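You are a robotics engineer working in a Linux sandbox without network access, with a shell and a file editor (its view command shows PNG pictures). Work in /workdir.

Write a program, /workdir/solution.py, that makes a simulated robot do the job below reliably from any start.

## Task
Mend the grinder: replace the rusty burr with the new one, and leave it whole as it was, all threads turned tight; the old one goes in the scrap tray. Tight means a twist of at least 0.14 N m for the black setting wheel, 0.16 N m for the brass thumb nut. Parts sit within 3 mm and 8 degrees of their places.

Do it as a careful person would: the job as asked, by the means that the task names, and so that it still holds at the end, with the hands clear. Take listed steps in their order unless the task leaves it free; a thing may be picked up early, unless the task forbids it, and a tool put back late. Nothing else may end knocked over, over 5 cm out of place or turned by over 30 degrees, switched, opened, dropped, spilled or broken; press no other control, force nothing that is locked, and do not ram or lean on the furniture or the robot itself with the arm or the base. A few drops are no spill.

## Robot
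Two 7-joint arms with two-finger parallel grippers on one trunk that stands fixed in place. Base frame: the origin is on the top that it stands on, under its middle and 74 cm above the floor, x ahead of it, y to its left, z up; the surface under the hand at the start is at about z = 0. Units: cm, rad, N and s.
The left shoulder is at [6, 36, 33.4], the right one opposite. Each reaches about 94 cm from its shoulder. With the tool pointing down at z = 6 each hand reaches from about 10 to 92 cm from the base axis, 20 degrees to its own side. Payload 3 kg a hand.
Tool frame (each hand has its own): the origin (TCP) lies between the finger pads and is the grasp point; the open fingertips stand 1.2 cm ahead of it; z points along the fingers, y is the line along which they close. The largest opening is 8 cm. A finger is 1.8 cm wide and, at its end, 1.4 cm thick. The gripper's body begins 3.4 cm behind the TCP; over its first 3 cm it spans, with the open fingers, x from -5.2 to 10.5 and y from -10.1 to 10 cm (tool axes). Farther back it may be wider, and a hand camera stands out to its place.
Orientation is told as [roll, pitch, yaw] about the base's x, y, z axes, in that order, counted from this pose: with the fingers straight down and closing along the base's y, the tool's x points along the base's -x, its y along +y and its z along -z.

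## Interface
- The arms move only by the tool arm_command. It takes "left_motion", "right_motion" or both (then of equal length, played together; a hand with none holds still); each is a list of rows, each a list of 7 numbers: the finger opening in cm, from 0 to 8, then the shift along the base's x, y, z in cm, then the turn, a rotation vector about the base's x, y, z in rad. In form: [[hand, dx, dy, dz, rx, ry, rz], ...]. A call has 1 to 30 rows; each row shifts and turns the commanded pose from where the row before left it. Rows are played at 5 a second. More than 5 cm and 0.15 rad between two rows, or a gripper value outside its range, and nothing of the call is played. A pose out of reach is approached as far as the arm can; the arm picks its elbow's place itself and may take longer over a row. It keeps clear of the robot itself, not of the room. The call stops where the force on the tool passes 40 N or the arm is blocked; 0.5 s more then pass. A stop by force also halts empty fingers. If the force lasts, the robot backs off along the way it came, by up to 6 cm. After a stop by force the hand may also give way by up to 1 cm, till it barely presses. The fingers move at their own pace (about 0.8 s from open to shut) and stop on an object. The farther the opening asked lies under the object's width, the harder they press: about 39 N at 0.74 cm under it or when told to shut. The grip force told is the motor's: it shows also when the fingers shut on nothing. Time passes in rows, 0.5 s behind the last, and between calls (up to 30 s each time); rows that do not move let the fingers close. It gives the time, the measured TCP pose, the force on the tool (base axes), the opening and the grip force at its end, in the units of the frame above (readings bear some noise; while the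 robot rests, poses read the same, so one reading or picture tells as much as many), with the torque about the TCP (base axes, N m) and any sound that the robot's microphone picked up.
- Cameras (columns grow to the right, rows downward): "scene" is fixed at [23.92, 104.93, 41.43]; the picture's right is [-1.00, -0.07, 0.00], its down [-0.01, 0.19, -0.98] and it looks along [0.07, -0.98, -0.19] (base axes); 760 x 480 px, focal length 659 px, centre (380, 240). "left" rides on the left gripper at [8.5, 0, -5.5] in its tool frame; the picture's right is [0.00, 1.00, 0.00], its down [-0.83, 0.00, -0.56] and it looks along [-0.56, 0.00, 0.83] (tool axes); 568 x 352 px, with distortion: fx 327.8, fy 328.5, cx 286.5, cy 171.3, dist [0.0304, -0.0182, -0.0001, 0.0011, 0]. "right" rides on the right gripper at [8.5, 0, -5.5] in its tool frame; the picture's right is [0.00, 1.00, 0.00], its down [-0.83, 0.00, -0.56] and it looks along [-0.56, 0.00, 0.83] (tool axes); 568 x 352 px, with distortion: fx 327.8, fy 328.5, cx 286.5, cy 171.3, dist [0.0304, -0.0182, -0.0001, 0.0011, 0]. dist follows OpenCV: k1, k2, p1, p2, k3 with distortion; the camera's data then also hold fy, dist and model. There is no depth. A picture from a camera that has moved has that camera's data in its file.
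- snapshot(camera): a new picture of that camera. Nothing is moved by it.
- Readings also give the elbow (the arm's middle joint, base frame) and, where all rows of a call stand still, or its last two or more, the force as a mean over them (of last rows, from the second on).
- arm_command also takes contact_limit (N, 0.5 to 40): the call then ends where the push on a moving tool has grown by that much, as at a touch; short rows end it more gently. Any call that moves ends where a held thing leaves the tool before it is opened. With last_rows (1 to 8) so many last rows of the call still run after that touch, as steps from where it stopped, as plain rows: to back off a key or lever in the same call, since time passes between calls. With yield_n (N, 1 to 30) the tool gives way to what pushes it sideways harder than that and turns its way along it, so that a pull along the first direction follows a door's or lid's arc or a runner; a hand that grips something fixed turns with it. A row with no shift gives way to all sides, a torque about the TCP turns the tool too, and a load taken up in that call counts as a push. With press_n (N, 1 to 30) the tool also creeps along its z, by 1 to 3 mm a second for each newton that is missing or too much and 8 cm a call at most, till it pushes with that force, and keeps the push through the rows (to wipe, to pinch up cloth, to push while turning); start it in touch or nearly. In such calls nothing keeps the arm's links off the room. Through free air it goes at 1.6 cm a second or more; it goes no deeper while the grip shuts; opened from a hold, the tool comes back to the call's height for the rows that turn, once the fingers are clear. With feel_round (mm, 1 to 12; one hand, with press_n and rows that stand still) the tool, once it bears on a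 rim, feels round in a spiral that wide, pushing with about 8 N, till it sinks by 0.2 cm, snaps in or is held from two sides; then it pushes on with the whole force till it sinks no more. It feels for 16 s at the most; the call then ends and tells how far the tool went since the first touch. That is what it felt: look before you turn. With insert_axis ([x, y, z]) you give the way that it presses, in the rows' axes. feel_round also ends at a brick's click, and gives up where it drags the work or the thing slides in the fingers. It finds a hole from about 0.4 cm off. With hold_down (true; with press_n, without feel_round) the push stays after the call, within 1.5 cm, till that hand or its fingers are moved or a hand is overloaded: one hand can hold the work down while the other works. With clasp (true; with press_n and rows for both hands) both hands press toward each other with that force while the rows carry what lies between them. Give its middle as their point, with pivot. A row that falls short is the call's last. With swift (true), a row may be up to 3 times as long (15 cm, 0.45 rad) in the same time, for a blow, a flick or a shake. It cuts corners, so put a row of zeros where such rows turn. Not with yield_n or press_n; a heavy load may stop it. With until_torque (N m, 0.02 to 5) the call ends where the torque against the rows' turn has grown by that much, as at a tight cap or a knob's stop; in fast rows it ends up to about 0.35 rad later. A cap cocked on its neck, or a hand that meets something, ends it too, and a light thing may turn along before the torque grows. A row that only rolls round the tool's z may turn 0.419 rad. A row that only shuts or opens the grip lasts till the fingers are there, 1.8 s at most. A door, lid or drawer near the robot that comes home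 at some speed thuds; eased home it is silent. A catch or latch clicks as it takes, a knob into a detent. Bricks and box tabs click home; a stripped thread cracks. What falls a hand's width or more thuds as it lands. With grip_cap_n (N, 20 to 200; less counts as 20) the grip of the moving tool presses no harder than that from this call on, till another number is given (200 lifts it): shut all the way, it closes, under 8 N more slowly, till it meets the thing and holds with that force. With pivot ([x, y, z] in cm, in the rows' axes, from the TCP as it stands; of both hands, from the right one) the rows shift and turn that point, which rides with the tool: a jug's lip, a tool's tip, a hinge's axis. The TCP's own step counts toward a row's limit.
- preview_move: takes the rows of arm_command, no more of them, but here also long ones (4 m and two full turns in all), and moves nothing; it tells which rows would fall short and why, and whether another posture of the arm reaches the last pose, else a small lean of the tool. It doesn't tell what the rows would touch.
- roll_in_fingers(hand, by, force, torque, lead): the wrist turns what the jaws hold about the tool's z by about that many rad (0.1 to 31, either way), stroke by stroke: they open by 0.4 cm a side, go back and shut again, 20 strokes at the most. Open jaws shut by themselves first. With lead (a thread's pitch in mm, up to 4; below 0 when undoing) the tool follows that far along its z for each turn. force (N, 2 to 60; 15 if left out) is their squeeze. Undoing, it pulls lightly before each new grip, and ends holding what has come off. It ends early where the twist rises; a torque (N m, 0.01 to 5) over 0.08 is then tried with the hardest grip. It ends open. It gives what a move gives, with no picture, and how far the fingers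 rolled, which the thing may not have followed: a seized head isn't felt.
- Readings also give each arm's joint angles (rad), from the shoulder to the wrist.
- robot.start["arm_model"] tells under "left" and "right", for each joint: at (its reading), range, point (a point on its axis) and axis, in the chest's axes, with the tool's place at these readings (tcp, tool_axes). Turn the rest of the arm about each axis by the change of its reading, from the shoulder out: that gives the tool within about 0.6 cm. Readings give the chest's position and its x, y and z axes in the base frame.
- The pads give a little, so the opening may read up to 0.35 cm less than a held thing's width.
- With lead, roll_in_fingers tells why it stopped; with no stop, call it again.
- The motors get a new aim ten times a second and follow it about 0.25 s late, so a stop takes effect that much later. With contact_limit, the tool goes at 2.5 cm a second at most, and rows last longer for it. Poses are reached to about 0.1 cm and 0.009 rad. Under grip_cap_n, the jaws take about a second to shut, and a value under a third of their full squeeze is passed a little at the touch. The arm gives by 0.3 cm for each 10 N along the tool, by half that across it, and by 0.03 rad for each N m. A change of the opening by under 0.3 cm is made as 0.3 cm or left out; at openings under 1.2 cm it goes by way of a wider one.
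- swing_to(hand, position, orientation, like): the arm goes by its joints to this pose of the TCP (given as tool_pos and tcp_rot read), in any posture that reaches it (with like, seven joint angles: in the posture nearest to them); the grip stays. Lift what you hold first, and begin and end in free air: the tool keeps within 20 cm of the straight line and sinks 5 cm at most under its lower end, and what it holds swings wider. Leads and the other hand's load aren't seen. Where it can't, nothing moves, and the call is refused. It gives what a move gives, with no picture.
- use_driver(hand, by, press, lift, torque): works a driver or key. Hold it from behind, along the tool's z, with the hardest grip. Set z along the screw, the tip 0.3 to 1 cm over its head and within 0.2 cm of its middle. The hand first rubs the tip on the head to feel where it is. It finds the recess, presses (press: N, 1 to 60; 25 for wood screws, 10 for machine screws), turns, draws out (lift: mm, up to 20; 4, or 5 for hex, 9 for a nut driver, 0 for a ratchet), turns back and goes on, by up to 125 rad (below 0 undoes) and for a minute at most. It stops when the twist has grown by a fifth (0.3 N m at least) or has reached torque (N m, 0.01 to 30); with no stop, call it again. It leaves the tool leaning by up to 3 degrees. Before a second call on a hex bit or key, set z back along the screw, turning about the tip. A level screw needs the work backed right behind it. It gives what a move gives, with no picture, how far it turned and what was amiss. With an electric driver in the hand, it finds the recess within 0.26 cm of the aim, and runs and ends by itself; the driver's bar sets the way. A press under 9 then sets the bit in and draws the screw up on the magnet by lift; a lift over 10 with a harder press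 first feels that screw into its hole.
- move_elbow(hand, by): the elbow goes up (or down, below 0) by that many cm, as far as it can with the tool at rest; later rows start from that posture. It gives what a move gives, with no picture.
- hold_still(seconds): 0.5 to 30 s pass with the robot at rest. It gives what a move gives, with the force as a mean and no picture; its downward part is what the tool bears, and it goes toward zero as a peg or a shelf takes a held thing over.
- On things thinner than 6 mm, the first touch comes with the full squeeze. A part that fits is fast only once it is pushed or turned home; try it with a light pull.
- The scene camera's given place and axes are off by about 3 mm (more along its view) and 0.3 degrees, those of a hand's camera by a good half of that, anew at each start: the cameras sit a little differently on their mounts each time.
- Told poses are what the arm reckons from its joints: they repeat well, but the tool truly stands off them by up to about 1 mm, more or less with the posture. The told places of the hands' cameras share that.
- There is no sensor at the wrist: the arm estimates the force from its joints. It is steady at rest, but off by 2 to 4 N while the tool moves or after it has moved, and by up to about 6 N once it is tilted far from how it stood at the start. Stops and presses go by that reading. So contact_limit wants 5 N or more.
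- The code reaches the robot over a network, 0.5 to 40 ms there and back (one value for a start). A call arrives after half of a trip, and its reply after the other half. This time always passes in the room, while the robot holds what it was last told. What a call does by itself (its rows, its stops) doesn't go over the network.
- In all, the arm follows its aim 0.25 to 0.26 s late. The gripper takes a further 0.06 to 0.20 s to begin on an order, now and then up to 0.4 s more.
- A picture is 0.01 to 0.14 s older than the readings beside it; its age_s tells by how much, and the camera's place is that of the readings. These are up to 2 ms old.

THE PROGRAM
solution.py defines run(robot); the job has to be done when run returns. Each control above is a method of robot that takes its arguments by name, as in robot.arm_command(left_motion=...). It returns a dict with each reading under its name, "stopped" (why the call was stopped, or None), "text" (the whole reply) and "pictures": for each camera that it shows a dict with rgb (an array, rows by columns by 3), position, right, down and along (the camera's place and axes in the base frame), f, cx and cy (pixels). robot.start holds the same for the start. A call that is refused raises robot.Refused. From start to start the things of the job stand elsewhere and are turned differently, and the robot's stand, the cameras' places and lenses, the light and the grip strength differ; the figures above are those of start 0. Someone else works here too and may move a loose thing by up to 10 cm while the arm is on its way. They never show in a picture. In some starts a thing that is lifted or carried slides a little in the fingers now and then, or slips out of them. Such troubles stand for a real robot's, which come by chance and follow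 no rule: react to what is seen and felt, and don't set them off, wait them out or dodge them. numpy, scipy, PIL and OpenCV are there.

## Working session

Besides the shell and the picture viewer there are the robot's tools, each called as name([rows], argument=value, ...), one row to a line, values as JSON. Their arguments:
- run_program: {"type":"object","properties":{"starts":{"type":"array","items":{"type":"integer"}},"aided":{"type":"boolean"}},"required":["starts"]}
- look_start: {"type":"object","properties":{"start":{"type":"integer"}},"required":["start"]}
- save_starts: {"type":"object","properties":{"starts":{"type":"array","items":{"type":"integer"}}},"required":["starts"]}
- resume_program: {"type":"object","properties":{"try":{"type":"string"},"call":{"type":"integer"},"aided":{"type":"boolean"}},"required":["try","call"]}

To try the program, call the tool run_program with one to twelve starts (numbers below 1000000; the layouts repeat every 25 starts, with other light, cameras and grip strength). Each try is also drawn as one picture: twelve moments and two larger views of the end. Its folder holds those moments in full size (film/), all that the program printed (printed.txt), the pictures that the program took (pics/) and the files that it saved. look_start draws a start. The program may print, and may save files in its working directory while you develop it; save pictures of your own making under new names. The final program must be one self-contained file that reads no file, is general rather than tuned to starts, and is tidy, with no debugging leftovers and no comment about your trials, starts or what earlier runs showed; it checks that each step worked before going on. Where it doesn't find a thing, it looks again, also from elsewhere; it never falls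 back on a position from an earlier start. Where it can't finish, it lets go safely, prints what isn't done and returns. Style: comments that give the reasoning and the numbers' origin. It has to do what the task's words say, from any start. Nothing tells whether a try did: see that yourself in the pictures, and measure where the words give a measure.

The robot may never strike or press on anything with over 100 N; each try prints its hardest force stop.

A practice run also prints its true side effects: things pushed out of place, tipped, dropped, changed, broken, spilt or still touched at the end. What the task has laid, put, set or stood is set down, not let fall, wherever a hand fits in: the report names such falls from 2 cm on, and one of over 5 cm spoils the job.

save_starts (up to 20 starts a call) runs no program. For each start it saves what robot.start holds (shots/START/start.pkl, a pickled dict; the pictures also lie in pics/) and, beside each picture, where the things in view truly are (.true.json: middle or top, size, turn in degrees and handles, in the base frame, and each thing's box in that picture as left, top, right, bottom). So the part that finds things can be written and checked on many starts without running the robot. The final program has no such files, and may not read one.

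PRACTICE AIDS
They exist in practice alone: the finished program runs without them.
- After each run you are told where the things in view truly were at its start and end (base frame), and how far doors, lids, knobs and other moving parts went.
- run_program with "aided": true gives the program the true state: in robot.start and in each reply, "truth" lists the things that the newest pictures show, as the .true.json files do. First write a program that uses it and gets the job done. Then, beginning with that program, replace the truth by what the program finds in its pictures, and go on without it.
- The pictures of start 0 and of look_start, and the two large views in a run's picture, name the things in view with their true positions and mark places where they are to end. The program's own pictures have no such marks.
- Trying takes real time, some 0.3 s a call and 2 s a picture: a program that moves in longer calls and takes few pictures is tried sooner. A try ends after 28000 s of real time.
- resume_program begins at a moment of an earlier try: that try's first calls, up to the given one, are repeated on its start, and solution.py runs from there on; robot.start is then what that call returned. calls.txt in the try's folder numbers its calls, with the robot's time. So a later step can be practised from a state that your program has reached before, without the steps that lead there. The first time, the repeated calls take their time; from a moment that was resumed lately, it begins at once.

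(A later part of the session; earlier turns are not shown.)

```bash
cd /workdir; sed -n 401,800p dev/src/e_job.py
```

```text
    def set_down(self, arm, part, goal):
        pose = self.travel_to_best(arm, goal(arm, part), lambda z: z + 5)
        if goal == self.tray_poses:
            place = self.tray.place
            self.see(arm, self.tray)
            if apart(place, self.tray.place) > 1.0:
                pose = self.travel_to_best(arm, goal(arm, part), lambda z: z + 5)
        arm.move(pose.shifted(1.5 * UP))
        # Go down by feel, as the part may have slid; a stop well above the floor is tried again.
        up = pose.turn[2]
        beyond = np.clip(part.depth(up) - hand_depth(up) + 0.4, 0.0, 0.5)
        for _ in range(2):
            arm.move(pose.shifted(-beyond * UP), 0.2, contact_limit=6)
            if arm.tcp[2] < pose.tcp[2] + 0.4:
                break
        if arm.tcp[2] > pose.tcp[2] + 1.3:
            arm.shift(4 * UP)
            raise Lost(f'something is in the way of the {part.name}')
        part.follow(arm)
        arm.release()
        arm.shift(6 * UP)
        part.come_to_rest(self.on_floor(part.place[None])[0])
        if part.tumbled:
            raise Lost(f'the {part.name} needs a fresh look', part)
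        self.see(arm, part)

    def put_on_shaft(self, arm, part):
        self.travel_to_best(arm, self.shaft_poses(arm, part), lambda z: z + SHAFT_TOP + 1.3 - part.seat - part.entry)
        for _ in range(3):
            self.line_up(arm, part)
            if self.push_home(arm, part):
                break
            self.draw_off(arm)
        else:
            raise Lost(f'the {part.name} does not go on the shaft')
        arm.release()
        part.mounted, part.rise = True, part.entry
        self.restack()
        if part.pitch:
            self.screw_down(arm, part)
        self.withdraw(arm)

    def line_up(self, arm, part):
        """Hold the load's hole 0.5 cm over the shaft, judging both in the same picture."""
        for gap in (0.9, 0.5):
            self.see_load(arm, part)
            goal = self.seated(arm, part, arm.pose.yaw, SHAFT_TOP + gap)
            if np.linalg.norm(goal.tcp - arm.tcp) > 2.0:
                raise Lost('the grinder has moved', self.grinder)
            arm.settle(Pose(goal.tcp, arm.pose.yaw + wrap(goal.yaw - arm.pose.yaw), goal.lean))

    def push_home(self, arm, part):
        """Lower the load along the shaft by feel; True once it is at its height."""
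        part.follow(arm)
        home = arm.tcp[2] - (part.place[2] - self.grinder.place[2] - part.seat - part.entry)
        tip = home + SHAFT_TOP - part.seat - part.entry
        for _ in range(4):
            # Short rows where it may touch, at the tip and at its seat: a stop comes 0.25 s late.
            heights = [arm.pose.tcp[2]]
            while heights[-1] > home - 0.35:
                heights.append(heights[-1] - (0.4 if home + 0.9 < heights[-1] < tip - 0.5 else 0.15))
            arm.play([arm.pose.at_height(z) for z in heights], contact_limit=6)
            if arm.tcp[2] < home + 0.3:
                return True
            arm.feel_down(3 if part.lean else 2, 6)
            if arm.tcp[2] < home + 0.15:
                return True
        return False

    # -- threads

    def turning_range(self, arm, part):
        """The yaws between which the open hand, now round the part, can really roll."""
        ends = []
        for end in self.stroke(arm, part):
            while abs(end - arm.pose.yaw) > 0.2 and not arm.can_play(arm.line(Pose(arm.pose.tcp, end), 3.0)):
                end -= 0.2 * np.sign(end - arm.pose.yaw)
            ends.append(end)
        if ends[1] - ends[0] < 0.8:
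            raise NoWay(f'there is no room to turn the {part.name}')
        return ends

    def unscrew(self, arm, part):
        """Turn a part off its thread, stroke by stroke, and end holding it."""
        first, last = self.turning_range(arm, part)
        thread = part.entry / part.pitch * TURN
        base, turned = arm.pose.tcp[2] - part.rise, thread * part.rise / part.entry
        height = lambda angle: base + part.entry * min(angle / thread, 1.0)
        while turned < 2.5 * thread:
            arm.open(part.width + 1.0)
            arm.roll(first)
            arm.grip(part)
            turned += last - first
            arm.roll(last, height(turned) - arm.pose.tcp[2])
            part.rise = height(turned) - base
            if turned > thread:
                # A 0.3 cm pull meets 7 N or more while the thread holds (the arm's give), else none.
                pull, z = arm.reading('ft_force')[2], arm.tcp[2]
                arm.shift(0.3 * UP)
                if pull - arm.reading('ft_force')[2] < 4.5 and arm.tcp[2] > z + 0.15:
                    part.place = np.append(part.place[:2], arm.tcp[2] - part.grip)
                    return
                arm.shift(-0.3 * UP)
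        raise Stuck(f'the {part.name} does not come off its thread')

    def twist(self, arm, part, angle, squeeze, drop=0.0):
        """Turn a part on by an angle and give the twist at the end.

        The arm's estimate of the twist is off by up to 0.2 N m, but by the same amount as long as
        it rests; so the reading after the fingers have let go is taken from the one before.
        """
        arm.grip(part, squeeze)
        arm.roll(arm.pose.yaw - angle, -drop)
        loaded = arm.reading('moment')[2]
        arm.open(part.width + 1.0)
        return loaded - arm.reading('moment')[2]

    def screw_down(self, arm, part):
        self.see(arm, self.grinder)
        home = self.grinder.place + (part.seat + part.grip) * UP
        arm.settle(Pose(home + part.rise * UP, arm.pose.yaw))
        last, first = self.turning_range(arm, part)
        thread = part.entry / part.pitch * TURN
        turned, squeeze, twists = thread * (1 - part.rise / part.entry), part.squeeze, []
        while True:
            # Long strokes till a turn and a half before the seat, then short ones to feel it.
            seated = len(twists) > 0
            angle = 0.25 if seated else max(min(thread - 1.5 * TURN - turned, first - last), min(1.2, first - last))
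            if arm.pose.yaw - angle < last - 0.01:
                arm.roll(first)
            turned += angle
            drop = arm.pose.tcp[2] - home[2] - part.entry * max(0.9 - turned / thread, 0.0)
            twist = self.twist(arm, part, angle, squeeze, drop)
            if seated or twist > 0.11:
                twists.append(twist)
            if len(twists) == 4 and max(twists[1:]) < 0.1:
                twists = []  # a false alarm: it runs freely again
            if sum(value > 1.5 * part.tight for value in twists) >= 2 or len(twists) > 14:
                break
            if len(twists) > 6:
                squeeze = 60.0
            if turned > 2 * thread and not twists:
                raise Lost(f'the {part.name} does not take its thread')
        part.rise = 0.0
        self.restack()
        if max(twists) < 1.2 * part.tight:
            raise Stuck(f'the fingers slip on the {part.name} before it is tight')
        print(f'The {part.name} is tight, at {max(twists):.2f} N m.')

    # -- looking

    def see(self, arm, thing, view=None):
        """Look at a thing from where the hand is, and set its place right."""
        view, place, turn = view or arm.look(), thing.place, thing.turn
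        others = self.things(thing)
        if arm.load:
            arm.load.follow(arm)
            others.append(arm.load)
        slack = slack_of(1.0, 0.0 if thing.round else 0.15)
        starts = [(place + shift, turn) for shift in grid((0, 0), 1.0, 0.5)]  # small rims are only met from close by
        if fit(thing, [view], slack, others) < SEEN and fit_best(thing, [view], starts, slack / 2, others) < SEEN:
            thing.place, thing.turn = place, turn
            raise Lost(f'the {thing.name} is not where it was', thing)
        self.restack()

    def see_load(self, arm, part):
        """Set right where the part sits in the fingers, and where the grinder stands under it."""
        view = arm.look()
        part.follow(arm)
        place, (x, y, _) = part.place, arm.turn.T
        slack = np.array([[*0.5 * x, 0, 0, 0], [*0.05 * y, 0, 0, 0], 0.08 * np.append(np.cross(y, place - arm.tcp), y)])
        # One picture cannot tell a slide along the fingers from one across them: a part that has slid is gripped anew.
        if fit(part, [view], slack) < SEEN or np.linalg.norm(part.place - place) > 0.25:
            raise Lost(f'the {part.name} has slid in the fingers')
        part.follow(arm)
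        fit(part, [view], slack[:2])
        part.hold(arm)
        self.see(arm, self.grinder, view)

    def look_at(self, arm, point, distance, lean, swing=0.0):
        """A list of one picture with the point in its middle, or of none if the hand cannot get there."""
        room = self.room(arm, arm.opening)
        # The camera's place and line of sight in the tool's axes, from the task.
        target = np.array([8.5, 0, -5.5]) + distance * np.array([-0.56, 0, 0.83])
        rated = []
        for yaw, less in itertools.product(YAWS, (0.0, 0.3, -0.3)):
            pose = arm.make_pose(point - Pose(UP, yaw, lean - less).turn @ target, yaw, lean - less)
            rated.append((room.merit(pose) - 5 * abs(less) - 0.7 * abs(abs(pose.yaw - arm.pose.yaw) - swing), pose))
        return next(([arm.look()] for pose in self.ranked(arm, rated)[:4] if self.travel(arm, pose)), [])

    def overviews(self, arm, near):
        """Pictures from above, one by one: of a place, and then of the table round it."""
        ring = near + circle(20, 0, count=8)
        for station in (near, near, *ring[self.table.gap(ring) > 2]):
            yield from self.look_at(arm, station, 38, STRAIGHT_DOWN, 1.2 * (station is near))

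    def search(self, thing):
        """Find a thing that has been moved or has fallen, with one hand's camera and then the other's."""
        if thing in self.parts and thing.mounted:
            thing = self.grinder
        near = thing.place * [1, 1, 0]
        if thing in self.parts and apart(near, self.grinder.place) < 2.5 and self.is_on_shaft(thing):
            return
        for arm in (self.working, self.other(self.working)):
            self.use(arm)
            if (self.search_part if thing in self.parts else self.search_stand)(arm, thing, near):
                return
        raise Stuck(f'the {thing.name} is nowhere to be seen')

    def is_on_shaft(self, part):
        """Whether a part that slipped over the shaft has slid down it; the hand is still above."""
        view = self.working.look()
        part.stand(self.grinder.place + (part.seat + part.entry) * UP, part.yaw)
        edges = fit(part, [view], slack_of(0.15, 0.0 if part.round else 0.3, 0.3), [self.grinder])
        part.mounted, part.rise = edges > SEEN + 0.1 and colour_share(part, [view]) > 0.3, part.entry
        self.restack()
        return part.mounted

    def search_stand(self, arm, thing, near):
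        """Find the grinder, the tray or the board; each looks alike from four sides."""
        yaw = thing.yaw
        views = []
        for view in self.overviews(arm, near):
            views.append(view)
            if find(thing, views, grid(near, 14, 1.5), level_turns(TURN / 4), self.things(thing)) > FOUND:
                thing.stand(thing.place, yaw + wrap(thing.yaw - yaw, TURN / 4))
                self.restack()
                return True
            thing.stand(near, yaw)
        return False

    def lumps(self, part, views, spots):
        """How much the pictures suggest that a part lies on each of the spots."""
        known = [other for other in self.parts if other.mounted or other in self.things(part)]
        middles, found, seen = spots + 0.43 * part.width * UP, 0.0, 0.1
        for view in views:
            scores, shown = lump_scores(view, middles, part, known)
            shown *= ~view.hidden(middles, [self.grinder]) & ~self.table.hides(view.camera()[0], middles)
            found, seen = found + shown * scores, seen + shown
        return found / seen

    def search_part(self, arm, part, near):
        """Find a loose part: go over each lump on the table that is no known thing, and see if it is that."""
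        spots = grid(near, 36, 0.5)
        beside = np.abs((spots - self.grinder.place) @ self.grinder.turn)[:, :2].max(1)
        possible = (self.table.gap(spots) > 0.5) & (np.abs(beside - 6) > 0.8)  # not in a wall, nor on the grinder's edge
        for post, radius in [(np.zeros(3), 5)] + [(other.shoulder, 9) for other in self.arms]:
            possible &= np.hypot(*(spots - post).T[:2]) > radius
        spots, views = self.on_floor(spots[possible]), []
        for view in self.overviews(arm, near):
            views.append(view)
            scores = self.lumps(part, views, spots)
            for spot in [spots[index] for index in peaks(scores, spots, 2, part.width) if scores[index] > LUMP]:
                close = sum((self.look_at(arm, spot + UP, 18, lean) for lean in (STRAIGHT_DOWN, 0.0)), [])
                about = np.linalg.norm(spots - spot, axis=1) < 0.7 * part.width
                again = self.lumps(part, close + views[-1:], spots[about])
                if again.max() > LUMP and recognise(part, close or views, spots[about][np.argmax(again)],
                                                    self.things(part, self.tray, self.board)) > KNOWN:
                    return True
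                part.stand(near)
                spots = spots[~about]
        return False

    def survey(self):
        """Photograph the table with both hands from high up, and from further stations till all is found."""
        for arm in self.arms:
            arm.opening = 8.0
            arm.move(arm.pose.at_height(HIGH))
        stations = [(30, 24, HIGH, 0.15, 0.17), (26, 15, 40, 0.0, STRAIGHT_DOWN),  # x, y, z, yaw and lean of the left hand
                    (38, 30, HIGH, 0.6, 0.4), (40, 16, HIGH, -0.3, 0.3), (30, 18, 40, 0.4, 0.4)]
        views = []
        for count, (x, y, z, yaw, lean) in enumerate(stations):
            for arm in sorted(self.arms, key=lambda arm: -arm.outward * arm.tcp[1]):  # the one with the freer way first
                arm.play(arm.arc(arm.pose, Pose(np.array([x, arm.outward * y, z], float), arm.outward * yaw, lean)))
            views += [arm.look() for arm in self.arms]
            if count and self.read_survey(views):
                break
        else:
            raise Stuck('the grinder, the tray and the board of spares do not all show')
        # Turning the hand needs the arm half stretched, so the one farther from the grinder works on it.
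        self.mechanic = min(self.arms, key=lambda arm: abs(apart(arm.shoulder, self.grinder.place) - 56))
        self.rest(self.other(self.mechanic))
        self.working = self.mechanic
        self.calibrate(self.mechanic)

    def read_survey(self, views):
        """Place the things by the pictures; True if the three large ones show well."""
        self.table = Table(views)
        stands = self.grinder, self.tray, self.board
        self.grinder.shape = BODY.carrying(HOPPER, self.hopper.seat).carrying(NUT, self.nut.seat)
        merits = [find(thing, views, self.table.places(2), level_turns(TURN / 4), stands[:count])
                  for count, thing in enumerate(stands)]
        self.restack()
        self.find_crank_side(views)
        on_board = [(place, np.eye(3)) for place in grid(self.board.place, 4.2, 0.7, 0.6)]
        self.missing = [self.new] * int(fit_best(self.new, views, on_board, slack_of(0.6), [self.grinder]) < SEEN)
        self.table.wall_in(self.things(), [(0, 0)] + [arm.shoulder for arm in self.arms])
        return min(merits) > FOUND

    def find_crank_side(self, views):
        """The body looks alike from four sides; its yaw is to be that of the side with the crank."""
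        poses = [(self.grinder.place, turn @ self.grinder.turn) for turn in level_turns(TURN, TURN / 4)]
        fit_best(self.grinder, views, poses, slack_of(0.2, 0.03))
        self.restack()

    def calibrate(self, arm):
        """Look at the grinder from all round: the views agree only with the camera's true mount."""
        first, last = self.stroke(arm, self.nut)
        views = []
        for z, share in ((27, 0.75), (27, 0.25), (21, 1.0), (21, 0.5), (21, 0.0)):
            if self.travel(arm, Pose(self.grinder.place + z * UP, first + share * (last - first))):
                views.append(arm.look())
        qualities = [fit(self.grinder, views, slack_of(size, size / 5), learn_mount=True) for size in (1.0, 0.3)]
        if qualities[-1] < SEEN:
            raise Stuck('the grinder does not show where it was found')
        self.restack()

    def inspect(self, arm):
        """Look the stack over from two sides, and give the angle by which the crank is out of line."""
        arm.open(8.0)
        views = sum((self.look_at(arm, self.wheel.place, 24, 0.0, swing) for swing in (0.0, 1.5)), [])
        if fit(self.grinder, views, slack_of(0.3, 0.05)) < SEEN:
            raise Stuck('the grinder does not look whole')
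        self.restack()
        for part in (self.hopper, self.nut, self.crank):  # the burr and the wheel lie hidden under these
            quality = fit(part, views, slack_of(0.02, 0.0 if part.round else 0.2, 0.4), [other for other in self.parts if other.mounted])
            if quality < SEEN or abs(part.place[2] - part.seat) > 0.3:  # the task allows 3 mm
                raise Stuck(f'the {part.name} does not sit in its place')
        askew = wrap(self.crank.yaw - self.grinder.yaw)
        self.restack()
        return askew

    def straighten_crank(self, arm, askew):
        """Ease the nut, so that the crank lies loose but still level; turn it back by its knob; tighten again."""
        knob = lambda angle: self.grinder.world(turn_about(UP, angle) @ self.crank.handles[0] + self.crank.seat * UP)
        room = self.room(arm, self.nut.opening, self.grinder)
        at_knob = self.ranked(arm, [(room.merit(pose), pose) for pose in (arm.make_pose(knob(askew), yaw) for yaw in YAWS)])
        if not at_knob:
            raise NoWay('there is no room at the knob')
        self.reach_for(arm, self.nut, self.ranked(arm, self.rate_grasps(arm, self.nut, False))[:4])
        self.twist(arm, self.nut, -0.8, self.nut.squeeze)  # the twist builds up over the last 0.5 to 0.8 rad
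        try:
            self.withdraw(arm)
            pose = self.travel_to_best(arm, at_knob, lambda z: z + 4)
            arm.settle(Pose(knob(askew), pose.yaw))
            arm.grip(self.crank, 20.0)
            arm.settle(Pose(knob(0.02), pose.yaw - askew))  # a degree too far, as tightening takes that back
        finally:
            self.withdraw(arm)
            self.reach_for(arm, self.nut, self.ranked(arm, self.rate_grasps(arm, self.nut, False)))
            self.screw_down(arm, self.nut)
            self.withdraw(arm)

    def check(self):
        """The crank's square hole has 6 degrees of play, and the nut may drag it through that as it comes down."""
        arm = self.mechanic
        self.use(arm)
        askew = self.inspect(arm)
        for _ in range(3):
            if abs(askew) * self.crank.handles[0][0] < 0.3:  # even the knob is within the task's 3 mm
                return
            self.straighten_crank(arm, askew)
            askew = self.inspect(arm)
        raise Stuck(f'the crank stays {abs(np.degrees(askew)):.0f} degrees out of line')

    def let_go(self):
        """Leave things safe: stand down whatever is held, if need be right below, and lift the hands clear."""
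        def lower(arm):
            if arm.load:
                arm.move(arm.pose.at_height(1.5), 0.4, contact_limit=6)

        for arm, action in itertools.product(self.arms, (self.stand_down, lower, self.withdraw)):
            try:
                action(arm)
            except (Lost, Stuck, self.robot.Refused) as trouble:
                print(f'While letting go: {trouble}.')


def run(robot):
    job = Job(robot)
    steps = list(job.steps())
    for done, (_, step) in enumerate(steps):
        try:
            step()
        except (Lost, Stuck, robot.Refused) as trouble:
            job.let_go()
            print(f'Stopped: {trouble}.  Not done: ' + '; '.join(name for name, _ in steps[done:]) + '.')
            return
    print('The grinder is mended.')
```

```bash
cd /workdir; cat dev/src/c_vision.py dev/src/cz_table.py
```

```text
# ------------------------------------------------------------------------------------------------
# Seeing
# ------------------------------------------------------------------------------------------------

COLOURS = ('wood', 'brass', 'rust', 'blue', 'grey', 'dark', 'glare')
WOOD_TINT = np.array([0.32, 0.43])  # log(red / green) and log(green / blue) of the table in white light


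def finger(side, width):
    """One finger in the tool's axes, drawn a little stout, as it only serves to hide things."""
    loops = [(1.05, -0.1, 1.55, 1.3), (1.05, -0.1, 1.75, -1.0), (1.3, 0.0, 3.2, -3.4)]
    return [np.array([(x * half, side * (width / 2 + y), z) for x, y in ((-1, y0), (1, y0), (1, y1), (-1, y1))])
            for half, y0, y1, z in loops]


def sample(image, pixels):
    """The image between its pixels; zero outside it."""
    flat = np.zeros(((pixels[..., 0].size // 1000 + 1) * 1000, 2), np.float32)  # OpenCV wants short rows
    flat[:pixels[..., 0].size] = pixels.reshape(-1, 2)
    values = cv2.remap(image, flat.reshape(-1, 1000, 2), None, cv2.INTER_LINEAR)
    return values.reshape(len(flat), *image.shape[2:])[:pixels[..., 0].size].reshape(pixels.shape[:-1] + image.shape[2:])


class View:
    """A picture from a hand's camera, freed of the lens's distortion and sorted into colours and edges."""

    def __init__(self, picture, arm):
        self.focal = np.array([picture['f'], picture.get('fy', picture['f'])])
        self.centre = np.array([picture['cx'], picture['cy']])
        self.told = np.array(picture['position']), np.array([picture[axis] for axis in ('right', 'down', 'along')]).T
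        self.mount = arm.mount
        width = arm.reading('width')
        self.fingers = Thing('fingers', Shape([finger(-1, width), finger(1, width)]), arm.tcp, arm.turn)
        lens = np.array([[self.focal[0], 0, self.centre[0]], [0, self.focal[1], self.centre[1]], [0, 0, 1]])
        maps = cv2.initUndistortRectifyMap(lens, np.array(picture.get('dist', [0.0] * 5)), None, lens,
                                           picture['rgb'].shape[1::-1], cv2.CV_32FC1)
        self.rgb = cv2.remap(picture['rgb'].astype(np.float32), *maps, cv2.INTER_LINEAR, borderMode=cv2.BORDER_REPLICATE)
        self.clear = 1 - self.cover([self.fingers])
        self.clear[:3] = self.clear[-3:] = self.clear[:, :3] = self.clear[:, -3:] = 0
        self.sort_colours(arm)
        self.find_edges()

    def sort_colours(self, arm):
        rgb = cv2.GaussianBlur(self.rgb, (0, 0), 1.0)
        tint = -np.diff(np.log(rgb + 6), axis=2)  # the 6 keeps the grain of dark spots out of it
        woody = (np.abs(tint - WOOD_TINT) < [0.2, 0.3]).all(2) & (self.clear > 0)
        if arm.cast is None:  # the first picture is mostly of the table, and gives the camera's cast
            arm.cast = np.median(tint[woody], axis=0) - WOOD_TINT
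        warm, yellow = np.moveaxis(tint - arm.cast, 2, 0)
        light = rgb[..., 1] / (np.median(rgb[woody][:, 1]) if woody.sum() > 2000 else 140)
        glare = rgb.min(2) > 215
        brass = (yellow > 0.85) | ((yellow > 0.5) & (yellow > 3 * warm))
        rust = (warm > 0.33) & (warm > np.minimum(yellow + 0.09, 0.52)) & ~brass
        blue = (warm < -0.17) & (yellow < -0.12)
        grey = (np.abs(warm) < 0.15) & (np.abs(yellow) < 0.2) & ~blue
        dark = (grey & (light < 0.85)) | ((light < 0.25) & ~brass & ~rust & (yellow < 0.3))
        wood = (warm > 0.12) & (yellow > 0.12) & ~(brass | rust | grey | dark)
        masks = (wood, brass, rust, blue, grey | dark, dark, glare)
        self.colours = {name: mask * self.clear for name, mask in zip(COLOURS, masks)}

    def find_edges(self):
        """The colour gradients' products, in shares of the local brightness, so that shade does no harm."""
        rgb = cv2.GaussianBlur(self.rgb, (0, 0), 0.8)
        level = cv2.GaussianBlur(self.rgb.mean(2), (0, 0), 7) + 25
        across, down = (cv2.Scharr(rgb, -1, *way, scale=1 / 32) / level[..., None] for way in ((1, 0), (0, 1)))
        self.gradients = np.dstack([(across ** 2).mean(2), (across * down).mean(2), (down ** 2).mean(2)])

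    def camera(self):
        """The camera's place and axes, with what has been learnt about its mount."""
        place, axes = self.told
        return place + axes @ self.mount[:3], axes @ turn_about(self.mount[3:], 1)

    def project(self, points):
        place, axes = self.camera()
        local = (points - place) @ axes
        return local[..., :2] / np.maximum(local[..., 2:], 0.5) * self.focal + self.centre

    def hull(self, corners):
        return corners[cv2.convexHull(self.project(corners).astype(np.float32), returnPoints=False)[:, 0]]

    def cover(self, things, margin=0):
        """The part of the picture that the things take up."""
        mask = np.zeros(self.rgb.shape[:2], np.uint8)
        for thing in things:
            for corners in thing.shape.corners:
                cv2.fillConvexPoly(mask, np.round(self.project(self.hull(thing.world(corners)))).astype(np.int32), 1)
        return cv2.dilate(mask, np.ones((2 * margin + 1,) * 2, np.uint8)).astype(np.float32)

    def hidden(self, points, things):
        """Whether the ray to each point runs through one of the things, by more than a graze."""
        eye = self.camera()[0]
        hidden = np.zeros(len(points), bool)
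        for thing in things:
            start, rays = (eye - thing.place) @ thing.turn, (points - eye) @ thing.turn
            for faces in thing.shape.faces:
                outside, slopes = faces[:, :3] @ start + faces[:, 3] + 0.03, rays @ faces[:, :3].T + 1e-9
                crossings = -outside / slopes
                entry = np.where(slopes < 0, crossings, 0).max(1)
                hidden |= entry < np.where(slopes > 0, crossings, 1).min(1).clip(max=1)
        return hidden

    def outline(self, thing, others):
        """Points, 3 pixels apart, on the edges that a thing should show here, and the edges' normals."""
        loops = [self.hull(thing.world(corners)) for corners in thing.shape.corners]
        loops += [thing.world(rim) for rim in thing.shape.rims]
        points, runs = map(np.vstack, zip(*(along_loop(loop, 3, self.project(loop)) for loop in loops)))
        pixels = self.project(points)
        normals = (self.project(points + 1e-3 * runs) - pixels) @ [[0, -1], [1, 0]]
        shown = np.flatnonzero(sample(self.clear, pixels) > 0.99)
        shown = shown[~self.hidden(points[shown], [thing, *others])]
        return points[shown], normals[shown] / np.linalg.norm(normals[shown], axis=1, keepdims=True)

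    def edge_strength(self, pixels, normals):
        """From 0 to 1, how sharply the picture changes along the normals and not across them."""
        xx, xy, yy = np.moveaxis(sample(self.gradients, pixels), -1, 0)
        x, y = np.moveaxis(normals, -1, 0)
        lengthwise = xx * x * x + 2 * xy * x * y + yy * y * y
        excess = np.sqrt(np.abs(lengthwise)) - np.sqrt(np.abs(xx + yy - lengthwise))
        excess = np.maximum(excess, 0) * sample(self.clear, pixels)
        return excess / (excess + 0.03)  # the wood's grain stays under 0.015, a part's edge is over 0.04


def colour_scores(shape, views, places, turn, others=()):
    """How well the pictures' colours suit a shape at each of the places; what others cover does not count."""
    clears = [view.clear * (1 - view.cover(others, 2)) for view in views]
    scores = 0.0
    for colour, weight, points in shape.marks:
        found = seen = 0.0
        for view, clear in zip(views, clears):
            pixels = view.project(places[:, None] + points @ turn.T)
            found = found + sample(view.colours[colour] * clear, pixels).mean(1)
            seen = seen + sample(clear, pixels).mean(1)
        scores = scores + weight * found / (seen + 0.2)  # so that a glimpse counts for less than a full view
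    return scores


def peaks(scores, places, count, spacing):
    """The indices of the best places that lie at least so far apart."""
    scores, best = scores.copy(), []
    while len(best) < count and scores.max() > -np.inf:
        best.append(np.argmax(scores))
        scores[np.hypot(*(places[:, :2] - places[best[-1], :2]).T) < spacing] = -np.inf
    return best


def slack_of(shift, turn=0.0, lift=0.0, tilt=0.0):
    """The slack of a thing that stands on a more or less level face."""
    sizes = np.array([shift, shift, lift, tilt, tilt, turn])
    return np.diag(sizes)[sizes > 0]


def fit(thing, views, slack, others=(), learn_mount=False, rough=False):
    """Move a thing till its edges lie on those of the pictures; gives how well they do, from 0 to 1.

    slack has a row (shift, turn) for each way in which the thing may be off, sized by how far.
    With learn_mount, the camera's place on its hand is set right along with it.
    """
    mount, free = views[0].mount, len(slack)
    if learn_mount:  # the task gives about 2 mm and 0.2 degrees
        slack = block_diag(slack, np.diag([0.2] * 3 + [0.004] * 3))
    start = thing.place, thing.turn, mount.copy()

    def put(amounts):
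        change = amounts @ slack
        thing.place, thing.turn = start[0] + change[:3], turn_about(change[3:6], 1) @ start[1]
        if learn_mount:
            mount[:] = start[2] + change[6:]

    amounts, quality = np.zeros(len(slack)), 0.0
    dice = np.random.default_rng(0)
    for spread in (1.0,) if rough else (1.0, 0.25, 0.0, 0.0):
        outlines = [(view, *view.outline(thing, others)) for view in views]
        outlines = [(view, (points - thing.place) @ thing.turn, normals) for view, points, normals in outlines if len(points)]
        if sum(len(points) for _, points, _ in outlines) < 12:
            return 0.0

        # How far each edge point moves along its normal for each way of being off ...
        def offsets(amounts):
            put(amounts)
            return np.concatenate([(view.project(thing.world(points)) * normals).sum(1) for view, points, normals in outlines])
        moves = np.column_stack([offsets(amounts + 0.01 * way) for way in np.eye(len(slack))])
        moves = 100 * (moves - offsets(amounts)[:, None])
        # ... and the picture's edges along that normal, in steps of half a pixel.
        reach = min(spread * np.abs(moves).sum(1).max(), 40) + 5
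        steps = np.arange(-2 * int(reach), 2 * int(reach) + 1) / 2
        edges = np.vstack([view.edge_strength(view.project(thing.world(points))[:, None] + steps[:, None] * normals[:, None], normals[:, None])
                           for view, points, normals in outlines])
        rows = np.arange(len(edges))
        at = lambda table, shifts: table[rows, np.clip(np.round(2 * (shifts - steps[0])).astype(int), 0, len(steps) - 1)]

        change = np.zeros(len(slack))
        if spread:  # try many poses at once, as the nearest edge need not be the right one
            trials = np.zeros((2000, len(slack)))
            trials[1:, :free] = dice.uniform(-spread, spread, (1999, free))
            scores = at(ndimage.gaussian_filter1d(edges, 2.0), trials @ moves.T).mean(1)
            change = trials[np.argmax(scores - 0.02 * ((amounts + trials) ** 2).sum(1))]
        for _ in range(8):  # each point is drawn toward the strong edges within a pixel or two of it
            pull = edges ** 4 * np.exp(-0.5 * ((steps - (moves @ change)[:, None]) / 1.3) ** 2)
            mass = pull.sum(1) + 1e-9
            weighted = moves.T * (mass / (mass + 0.2))
            change = np.linalg.solve(weighted @ moves + 4 * np.eye(len(slack)), weighted @ (pull @ steps / mass) - 4 * amounts)
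        amounts = amounts + change
        put(amounts)
        quality = at(edges, moves @ change).sum() / (len(edges) + 5)
    return quality


def fit_best(thing, views, poses, slack, others=()):
    """Fit a thing roughly from each of several (place, turn) pairs, and finely from the best."""
    trials = []
    for thing.place, thing.turn in poses:
        trials.append((fit(thing, views, slack, others, rough=True), thing.place, thing.turn))
    _, thing.place, thing.turn = max(trials, key=lambda trial: trial[0])
    return fit(thing, views, slack / 2, others)


def find(thing, views, places, turns, others=()):
    """Set a thing where the pictures show it best, among the places and turns; gives that merit.

    Its colours pick the likely places, and its edges decide among them and among the turns.
    """
    size = np.ptp(thing.shape.cloud[:, 1])
    scores = np.array([colour_scores(thing.shape, views, places, turn, others) for turn in turns])
    found = []
    for index in peaks(scores.max(0), places, 2, size / 2):
        edges = fit_best(thing, views, [(places[index], turn) for turn in turns], slack_of(1.3, 0.2), others)
        colours = colour_scores(thing.shape, views, thing.place[None], thing.turn, others)[0]
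        found.append((edges + 0.5 * colours, thing.place, thing.turn))
    merit, thing.place, thing.turn = max(found, key=lambda item: item[0])
    return merit


def lump_scores(view, places, part, known):
    """How much each place looks like a lump of a part's size and colour, and whether the picture can tell.

    The known parts and the lamps' glare do not count.
    """
    eye, axes = view.camera()
    glare = cv2.dilate(cv2.erode(view.colours['glare'], np.ones((9, 9))), np.ones((35, 35)))
    clear = view.clear * (1 - glare) * (1 - view.cover(known, 3))
    ways, middles = circle(1, 0, count=12)[:, None, :2], view.project(places)
    radii = 0.54 * part.width * view.focal[0] / np.maximum((places - eye) @ axes[:, 2], 5)
    rings = lambda *sizes: middles[:, None, None] + ways * np.multiply.outer(radii, sizes)[:, None, :, None]
    pixels = rings(*np.linspace(0.7, 1.4, 10))
    strengths = (view.edge_strength(pixels, ways) * sample(clear, pixels)).max(2)
    edges = np.sort(strengths, axis=1)[:, :8].mean(1)  # a straight edge fills only the best third
    inside, outside = (sample(view.colours[part.shape.colour] * clear, rings(*sizes)).mean((1, 2)) for sizes in ((0.3, 0.7), (1.9,)))
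    return edges + 0.4 * np.maximum(inside - outside, 0), sample(clear, middles)


def colour_share(thing, views):
    """How much of what a thing covers in the pictures has its colour."""
    masks = [view.cover([thing]) * view.clear for view in views]
    found = sum((mask * view.colours[thing.shape.colour]).sum() for mask, view in zip(masks, views))
    return found / (sum(mask.sum() for mask in masks) + 1)


def recognise(part, views, spot, others):
    """Lay a part about a spot in the way that suits the pictures best; gives how well its edges and colour do."""
    middle = (part.shape.corners[0].min(0) + part.shape.corners[-1].max(0)) / 2
    points = [middle] if len(part.shape.corners) < 3 else [0.6 * UP, *part.handles]  # the crank's hub or its knob
    slack = slack_of(0.25 * part.width + 0.4, 0.25)
    trials = []
    for rest in part.rests:
        poses = []
        for turn in level_turns(TURN, TURN / 16) if part.holds or abs(rest[2, 2]) < 0.9 else [np.eye(3)]:
            for point in points:
                part.lay(point, spot, turn @ rest)
                poses.append((fit(part, views, slack, others, rough=True), part.place, part.turn))
        for _, part.place, part.turn in sorted(poses, key=lambda pose: -pose[0])[:2]:
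            quality = fit(part, views, slack_of(0.3, 0.15, 0.05), others)
            trials.append((quality - 0.03 * part.fallen, part.place, part.turn))  # in doubt, it stands upright
    quality, part.place, part.turn = max(trials, key=lambda trial: trial[0])
    return quality + 0.3 * colour_share(part, views)


def grid(middle, reach, step, z=0.0):
    """Places on a level disc."""
    offsets = np.arange(-reach, reach + 1e-6, step)
    return np.array([(middle[0] + x, middle[1] + y, z) for x in offsets for y in offsets if np.hypot(x, y) <= reach])


def level_turns(period, step=np.radians(15)):
    return [turn_about(UP, yaw) for yaw in np.arange(0, period - 1e-6, step)]


class Table:
    """Where the table top is free, on a grid of 1 cm.  All else counts as a wall."""

    CORNER = np.array([-14.0, -70.0])
    SIZE = (98, 141)
    LOW_WALL = 28.0  # within the table's outline: a little over the leaflet that stands there
    HIGH_WALL = 42.0  # beyond it: the tallest thing on the counter

    def __init__(self, views):
        self.cells = np.dstack([*(np.indices(self.SIZE) + self.CORNER[:, None, None]), np.zeros(self.SIZE)])
        self.views = views
        bare = np.any([sample(self.bare(view), view.project(self.cells)) > 0.5 for view in views], axis=0)
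        # The counter is of wood too, but its side parts it from the top on which the robot stands.
        patches, _ = ndimage.label(ndimage.binary_opening(bare, np.ones((3, 3))))
        near = patches[(patches > 0) & (np.linalg.norm(self.cells, axis=2) < 45)]
        self.top = patches == np.argmax(np.bincount(near, minlength=2))
        self.wall_in([], [])

    @staticmethod
    def bare(view):
        """The wood in a picture, with the lamps' glare on it."""
        wood = view.colours['wood'] > 0
        holes, count = ndimage.label(ndimage.binary_fill_holes(wood) & ~wood)
        shade = ndimage.mean(view.colours['dark'] + view.colours['blue'], holes, np.arange(count + 1))
        return (wood | ((holes > 0) & (shade[holes] < 0.1))).astype(np.float32)

    def wall_in(self, things, posts):
        """Leave as wall only what neither the things, which may move, nor the robot's posts account for."""
        strange, covered = np.zeros((2, *self.SIZE), bool)
        for view in self.views:
            pixels = view.project(self.cells)
            shown, behind = sample(view.clear, pixels) > 0.5, sample(view.cover(things, 6), pixels) > 0
            strange |= shown & ~behind
            covered |= shown & behind
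        free = self.top | (covered & ~strange)
        for post in posts:
            free |= np.linalg.norm(self.cells[..., :2] - post[:2], axis=2) < 17
        free |= ~ndimage.binary_opening(~free, np.ones((3, 3)))
        self.gaps = ndimage.distance_transform_edt(free)
        within = cv2.fillConvexPoly(np.zeros(self.SIZE), cv2.convexHull(np.argwhere(self.top)[:, ::-1].astype(np.int32)), 1)
        heights = np.where(free, 0, np.where(within, self.LOW_WALL, self.HIGH_WALL))
        roof = (self.cells + heights[..., None] * UP)[::4, ::4][~free[::4, ::4]]
        faces = [self.cells[(heights >= z) & ndimage.binary_dilation(heights < z)][::2] + z * UP
                 for z in np.arange(3.5, self.HIGH_WALL + 1, 3.5)]
        self.walls = np.vstack([roof, *faces])

    def places(self, step=1):
        """The places on the top, and those that things on it may hide."""
        return self.cells[::step, ::step][ndimage.distance_transform_edt(~self.top)[::step, ::step] < 9]

    def hides(self, eye, points):
        """Whether a low wall stands between an eye and each point."""
        shares = np.linspace(0, min(self.LOW_WALL / eye[2], 1), 8)
        return np.any([self.gap(points + share * (eye - points)) < 0.5 for share in shares], axis=0)

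    def gap(self, points):
        return ndimage.map_coordinates(self.gaps, (points[:, :2] - self.CORNER).T, order=1)
```

```bash
cd /workdir; cat dev/tail.py; cat dev/aid.py; cat dev/sab.py; cat dev/plans.py; cat dev/plans_now.py | cut -c1-600
```

```text
"""python3 dev/tail.py run first last [part]: the calls of a run"""
import pickle,numpy as np,sys
np.set_printoptions(precision=2,suppress=True,linewidth=250)
L=pickle.load(open(f'/workdir/runs/{sys.argv[1]}/log.pkl','rb')); a,b=map(int,sys.argv[2:4]); key=sys.argv[4] if len(sys.argv)>4 else 'zzz'
for e in L:
    if a<=e['n']<=b and e['call']!='preview_move':
        kw=e['kw']; side=kw.get('hand') or kw.get('camera') or ('left' if 'left_motion' in kw else 'right'); r=e['reply']; A=e['arms'][side]
        t=[t for t in r.get('truth',[]) if key in t['name']]
        s=f"{e['n']} {side[0]} {'/'.join(w[:9] for w in e['why'][-4:-1])} "
        if side+'_tool_pos' in r and e['call']!='snapshot': s+=f"{np.array(r[side+'_tool_pos'])} y{A['yaw']:.2f} l{A['lean']:.2f} w{r[side+'_width']} F{np.array(r[side+'_ft_force'])} "+(f"q{np.array(r[side+'_joint angles'])} e{np.round(r[side+'_elbow'])} " if len(sys.argv)>5 else '')
        if t: s+=f"T{t[0]['centre']} {t[0]['yaw']} {t[0]['tilt']} "
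        print(s+(r.get('stopped') or '')[15:50])


# ======================= practice only: a log of the calls =======================
import pickle, time, traceback
NAMES = {'grinder': 'grinder body', 'scrap tray': 'scrap tray', 'board': 'spares board', 'thumb nut': 'brass thumb nut', 'crank': 'crank',
         'setting wheel': 'black setting wheel', 'hopper': 'brass hopper', 'rusty burr': 'rusty burr', 'new burr': 'new burr'}
TRUTH = {}
LOG = []
DIAG = []
shout = print
def print(*a): DIAG.append(f'[{SPY.n}] ' + ' '.join(map(str, a)))
class Spy:
    def __init__(s, robot):
        s.r = robot; s.start = robot.start; s.Refused = robot.Refused; s.n = 0; s.job = None; s.tag = ''; s.t = 0
        s.note(robot.start)
    def note(s, r):
        for t in r.get('truth', []):
            TRUTH[t['name']] = dict(t, n=s.n)
    def __getattr__(s, name):
        f = getattr(s.r, name)
        def call(**kw):
            r = f(**kw); s.n += 1; s.note(r); s.t = r.get('time_s', s.t)
            e = dict(n=s.n, call=name, tag=s.tag, why=[f.name for f in traceback.extract_stack()[-7:-1]], kw=kw, reply={k: v for k, v in r.items() if k not in ('pictures', 'text')})
            if 'pictures' in r:
                e['cam'] = {c: {k: v for k, v in p.items() if k != 'rgb'} for c, p in r['pictures'].items()}
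            j = s.job
            if j:
                e['arms'] = {a.side: dict(aim=a.aim, tcp=a.tcp, turn=a.turn, width=a.reading('width'), load=a.load and a.load.name, in_hand=a.load and a.load.in_hand, mount=a.mount.copy(), yaw=a.pose.yaw, lean=a.pose.lean) for a in j.arms}
                e['belief'] = {t.name: (t.place, t.turn, getattr(t, 'mounted', None)) for t in (j.grinder, j.tray, j.board, *j.parts)}
            LOG.append(e)
            if name == 'preview_move':
                for k in r:
                    if 'fall short' in k: DIAG.append(f'   preview {s.n} {s.tag} {r[k][r[k].find('('):][:70]}')
            if name == 'arm_command':
                for k in r:
                    if 'out of reach' in k or 'sound' in k or 'heard' in k or 'leant' in k: DIAG.append(f'   call {s.n} {s.tag} {k} {str(r[k])[:120]}')
                if r['stopped'] and 'as much as was asked' not in r['stopped']: DIAG.append(f"   stop {s.n} {s.tag} {r['stopped'][:90]}")
            return r
        return call


_fit = fit
def fit(thing, views, slack, *a, **k):
    p = thing.place; q = _fit(thing, views, slack, *a, **k)
    who = traceback.extract_stack()[-2].name
    if who not in ('find', 'recognise', 'fit_best'):
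        FITS.append((SPY.n, who, thing.name, q, p, thing.place, thing.turn))
        if q < 0.45: DIAG.append(f'   low {SPY.n} {who} {thing.name} {q:.2f}')
    return q
_recognise = recognise
def recognise(part, views, spot, others):
    q = _recognise(part, views, spot, others); t = TRUTH.get(NAMES[part.name], {})
    DIAG.append(f'   recognise {SPY.n} {part.name} q {q:.2f} views {len(views)} at {np.round(part.world(part.shape.extremes.mean(0)), 1)} tilt {np.degrees(part.tilt):.0f} yaw {np.degrees(part.yaw):.0f}; true {t.get("centre")} {t.get("tilt")} {t.get("yaw")}')
    return q
FITS = []
JOB = Job
def run(robot):
    global SPY
    SPY = spy = Spy(robot); job = JOB(spy); spy.job = job
    t0 = time.process_time()
    try:
        for name, step in job.steps():
            spy.tag = name
            step()
            print(name, 'ok t=%.0f call %d' % (spy.t, spy.n), job.working.side[0])
        end = 'DONE cpu %.0f' % (time.process_time() - t0)
    except (Lost, Stuck, robot.Refused) as trouble:
        end = f'STOPPED {spy.tag}: {trouble}'
        job.let_go()
    except Exception:
        end = 'CRASH ' + traceback.format_exc()[-300:]; print(traceback.format_exc())
    print(end); shout(end)
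    pickle.dump(LOG, open('log.pkl', 'wb')); pickle.dump(FITS, open('fits.pkl', 'wb'))
    open('diag.txt', 'w').write('\n'.join(DIAG) + '\n')


# ======================= practice only: flips and drops on purpose =======================
SIGN = [1.0]
_landing_leans = landing_leans
def landing_leans(part):
    if SIGN[0] > 0: return _landing_leans(part)
    leans = np.linspace(*LEANS, 60)
    ups = np.column_stack([np.sin(leans), 0 * leans, -np.cos(leans)])
    falls = np.maximum(hand_depth(ups) - part.depth(ups), 0)
    tilts = np.arccos(np.clip(-ups @ part.in_hand[1][:, 2], -1, 1))
    best = np.argmin(np.where(falls < 1.2, np.maximum(tilts - 0.3, 0) + 0.2 * tilts + 0.08 * falls + 0.01 * np.abs(leans), np.inf))
    return leans[[best]], tilts[[best]]
def true_tilt(part): return TRUTH[NAMES[part.name]]['tilt']
class Sab(Job):
    def find_again(self, part):
        self.missing.append(part); self.recover(set())
    def flip(self, part):
        for k in range(3):
            arm = self.working; SIGN[0] = -1
            try:
                room = self.room(arm, part.opening, self.board)
                grasps = self.ranked(arm, self.rate_anyhow(arm, part, room))
                self.reach_for(arm, part, grasps); part.tumbled = True; arm.grip(part); arm.load = part; part.hold(arm); part.tumbled = True; arm.shift(3 * UP)
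                self.outlook = lambda *a: 0.0
                self.set_down(arm, part, self.table_poses)
            except Lost as e: print('flip:', e)
            finally: SIGN[0] = 1; self.__dict__.pop('outlook', None)
            axis = part.turn[:, 2]; self.find_again(part)
            if part is self.wheel and part.fallen and part.turn[:, 2] @ axis < 0:
                part.lay(np.array([0, 0, .62]), part.world(np.array([0, 0, .62])) * [1, 1, 0], turn_about(UP, np.pi) @ part.turn)
            print('flip', k, part.name, 'true tilt', true_tilt(part), 'believed', round(np.degrees(part.tilt)))
            if true_tilt(part) > 150 or (k and true_tilt(part) < 10 and part is self.wheel): break
        if true_tilt(part) > 150 and part.tilt < 2.5 and part is not self.wheel:
            part.lay(np.zeros(3), part.world(part.shape.extremes.mean(0)) * [1, 1, 0], turn_about([0, 1, 0], np.pi)); print('MISREAD, set from truth')
    def toss(self, part, z, lean):
        try:
            arm, grasps, _ = self.choose(part, self.table_poses, set()); self.use(arm); self.take(arm, part, grasps)
            for pose in self.table_poses(arm, part)[:8]:
                if self.travel(arm, Pose(pose.tcp * [1, 1, 0] + z * UP, pose.yaw, lean)): break
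            part.follow(arm); arm.open(8.0); self.robot.hold_still(seconds=1.0)
        except Lost as e: print('toss:', e)
        self.find_again(part); print('tossed', part.name, 'true tilt', true_tilt(part), 'believed', round(np.degrees(part.tilt)))
        self.stand_up(part)
    def stand_up(self, part):
        self.bring(part, self.table_poses); print('STANDS', part.name, 'true tilt', true_tilt(part))
    def steps(self):
        steps = list(Job.steps(self)); yield steps[0]

        plan = min(PLANS, key=lambda p: apart(p, self.grinder.place)); count, name, acts = PLANS[plan]
        if apart(plan, self.grinder.place) > 0.5: count, acts = 20, []
        yield from steps[1:1 + count]
        part = getattr(self, name)
        for act in acts:
            if act == 'flip': yield f'flip the {part.name}', lambda: self.flip(part)
            elif act == 'up': yield f'stand up the {part.name}', lambda: self.stand_up(part)
            elif act == 'on': yield f'put on the {part.name}', lambda: self.bring(part, self.shaft_poses)
            elif isinstance(act, str): part = getattr(self, act)
            else: yield f'toss the {part.name}', lambda: self.toss(part, *act)
JOB = Sab
"""python3 plans.py '{start: plan}' -> dev/plans_now.py"""
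import sys, json, glob
P = eval(sys.argv[1]); out = {}
for n, plan in P.items():
    g = [t['centre'] for f in glob.glob(f'/workdir/shots/{n % 25}/pics/*.true.json') for t in json.load(open(f))['things'] if t['name'] == 'grinder body'][0]
    out[tuple(g[:2])] = plan
open('/workdir/dev/plans_now.py', 'w').write(f'PLANS = {out!r}\n'); print(out)
PLANS = {(23.3, -18.3): (1, 'nut', ['flip', 'up', (14, 0.9), (16, 1.1)]), (20.4, 20.7): (1, 'nut', ['flip', 'up', (14, 1.1), 'new', 'flip', 'up']), (22.7, -6.9): (3, 'wheel', [(15, 1.1), (13, 1.15), (17, 0.9), 'on']), (18.9, -23.8): (0, 'new', ['flip', 'up', (14, 1.0)]), (24.3, -12.6): (4, 'hopper', ['flip', 'up', (16, 0.9)]), (17.4, 15.7): (2, 'crank', [(14, 0.9), (16, 1.1), (12, -0.6)]), (17.8, -16.2): (3, 'wheel', [(16, 1.1), (14, 1.0), (12, 1.15), 'on']), (20.9, -10.7): (1, 'nut', [(14, 1.1), (17, 0.8), (15, 1.0)])}
```

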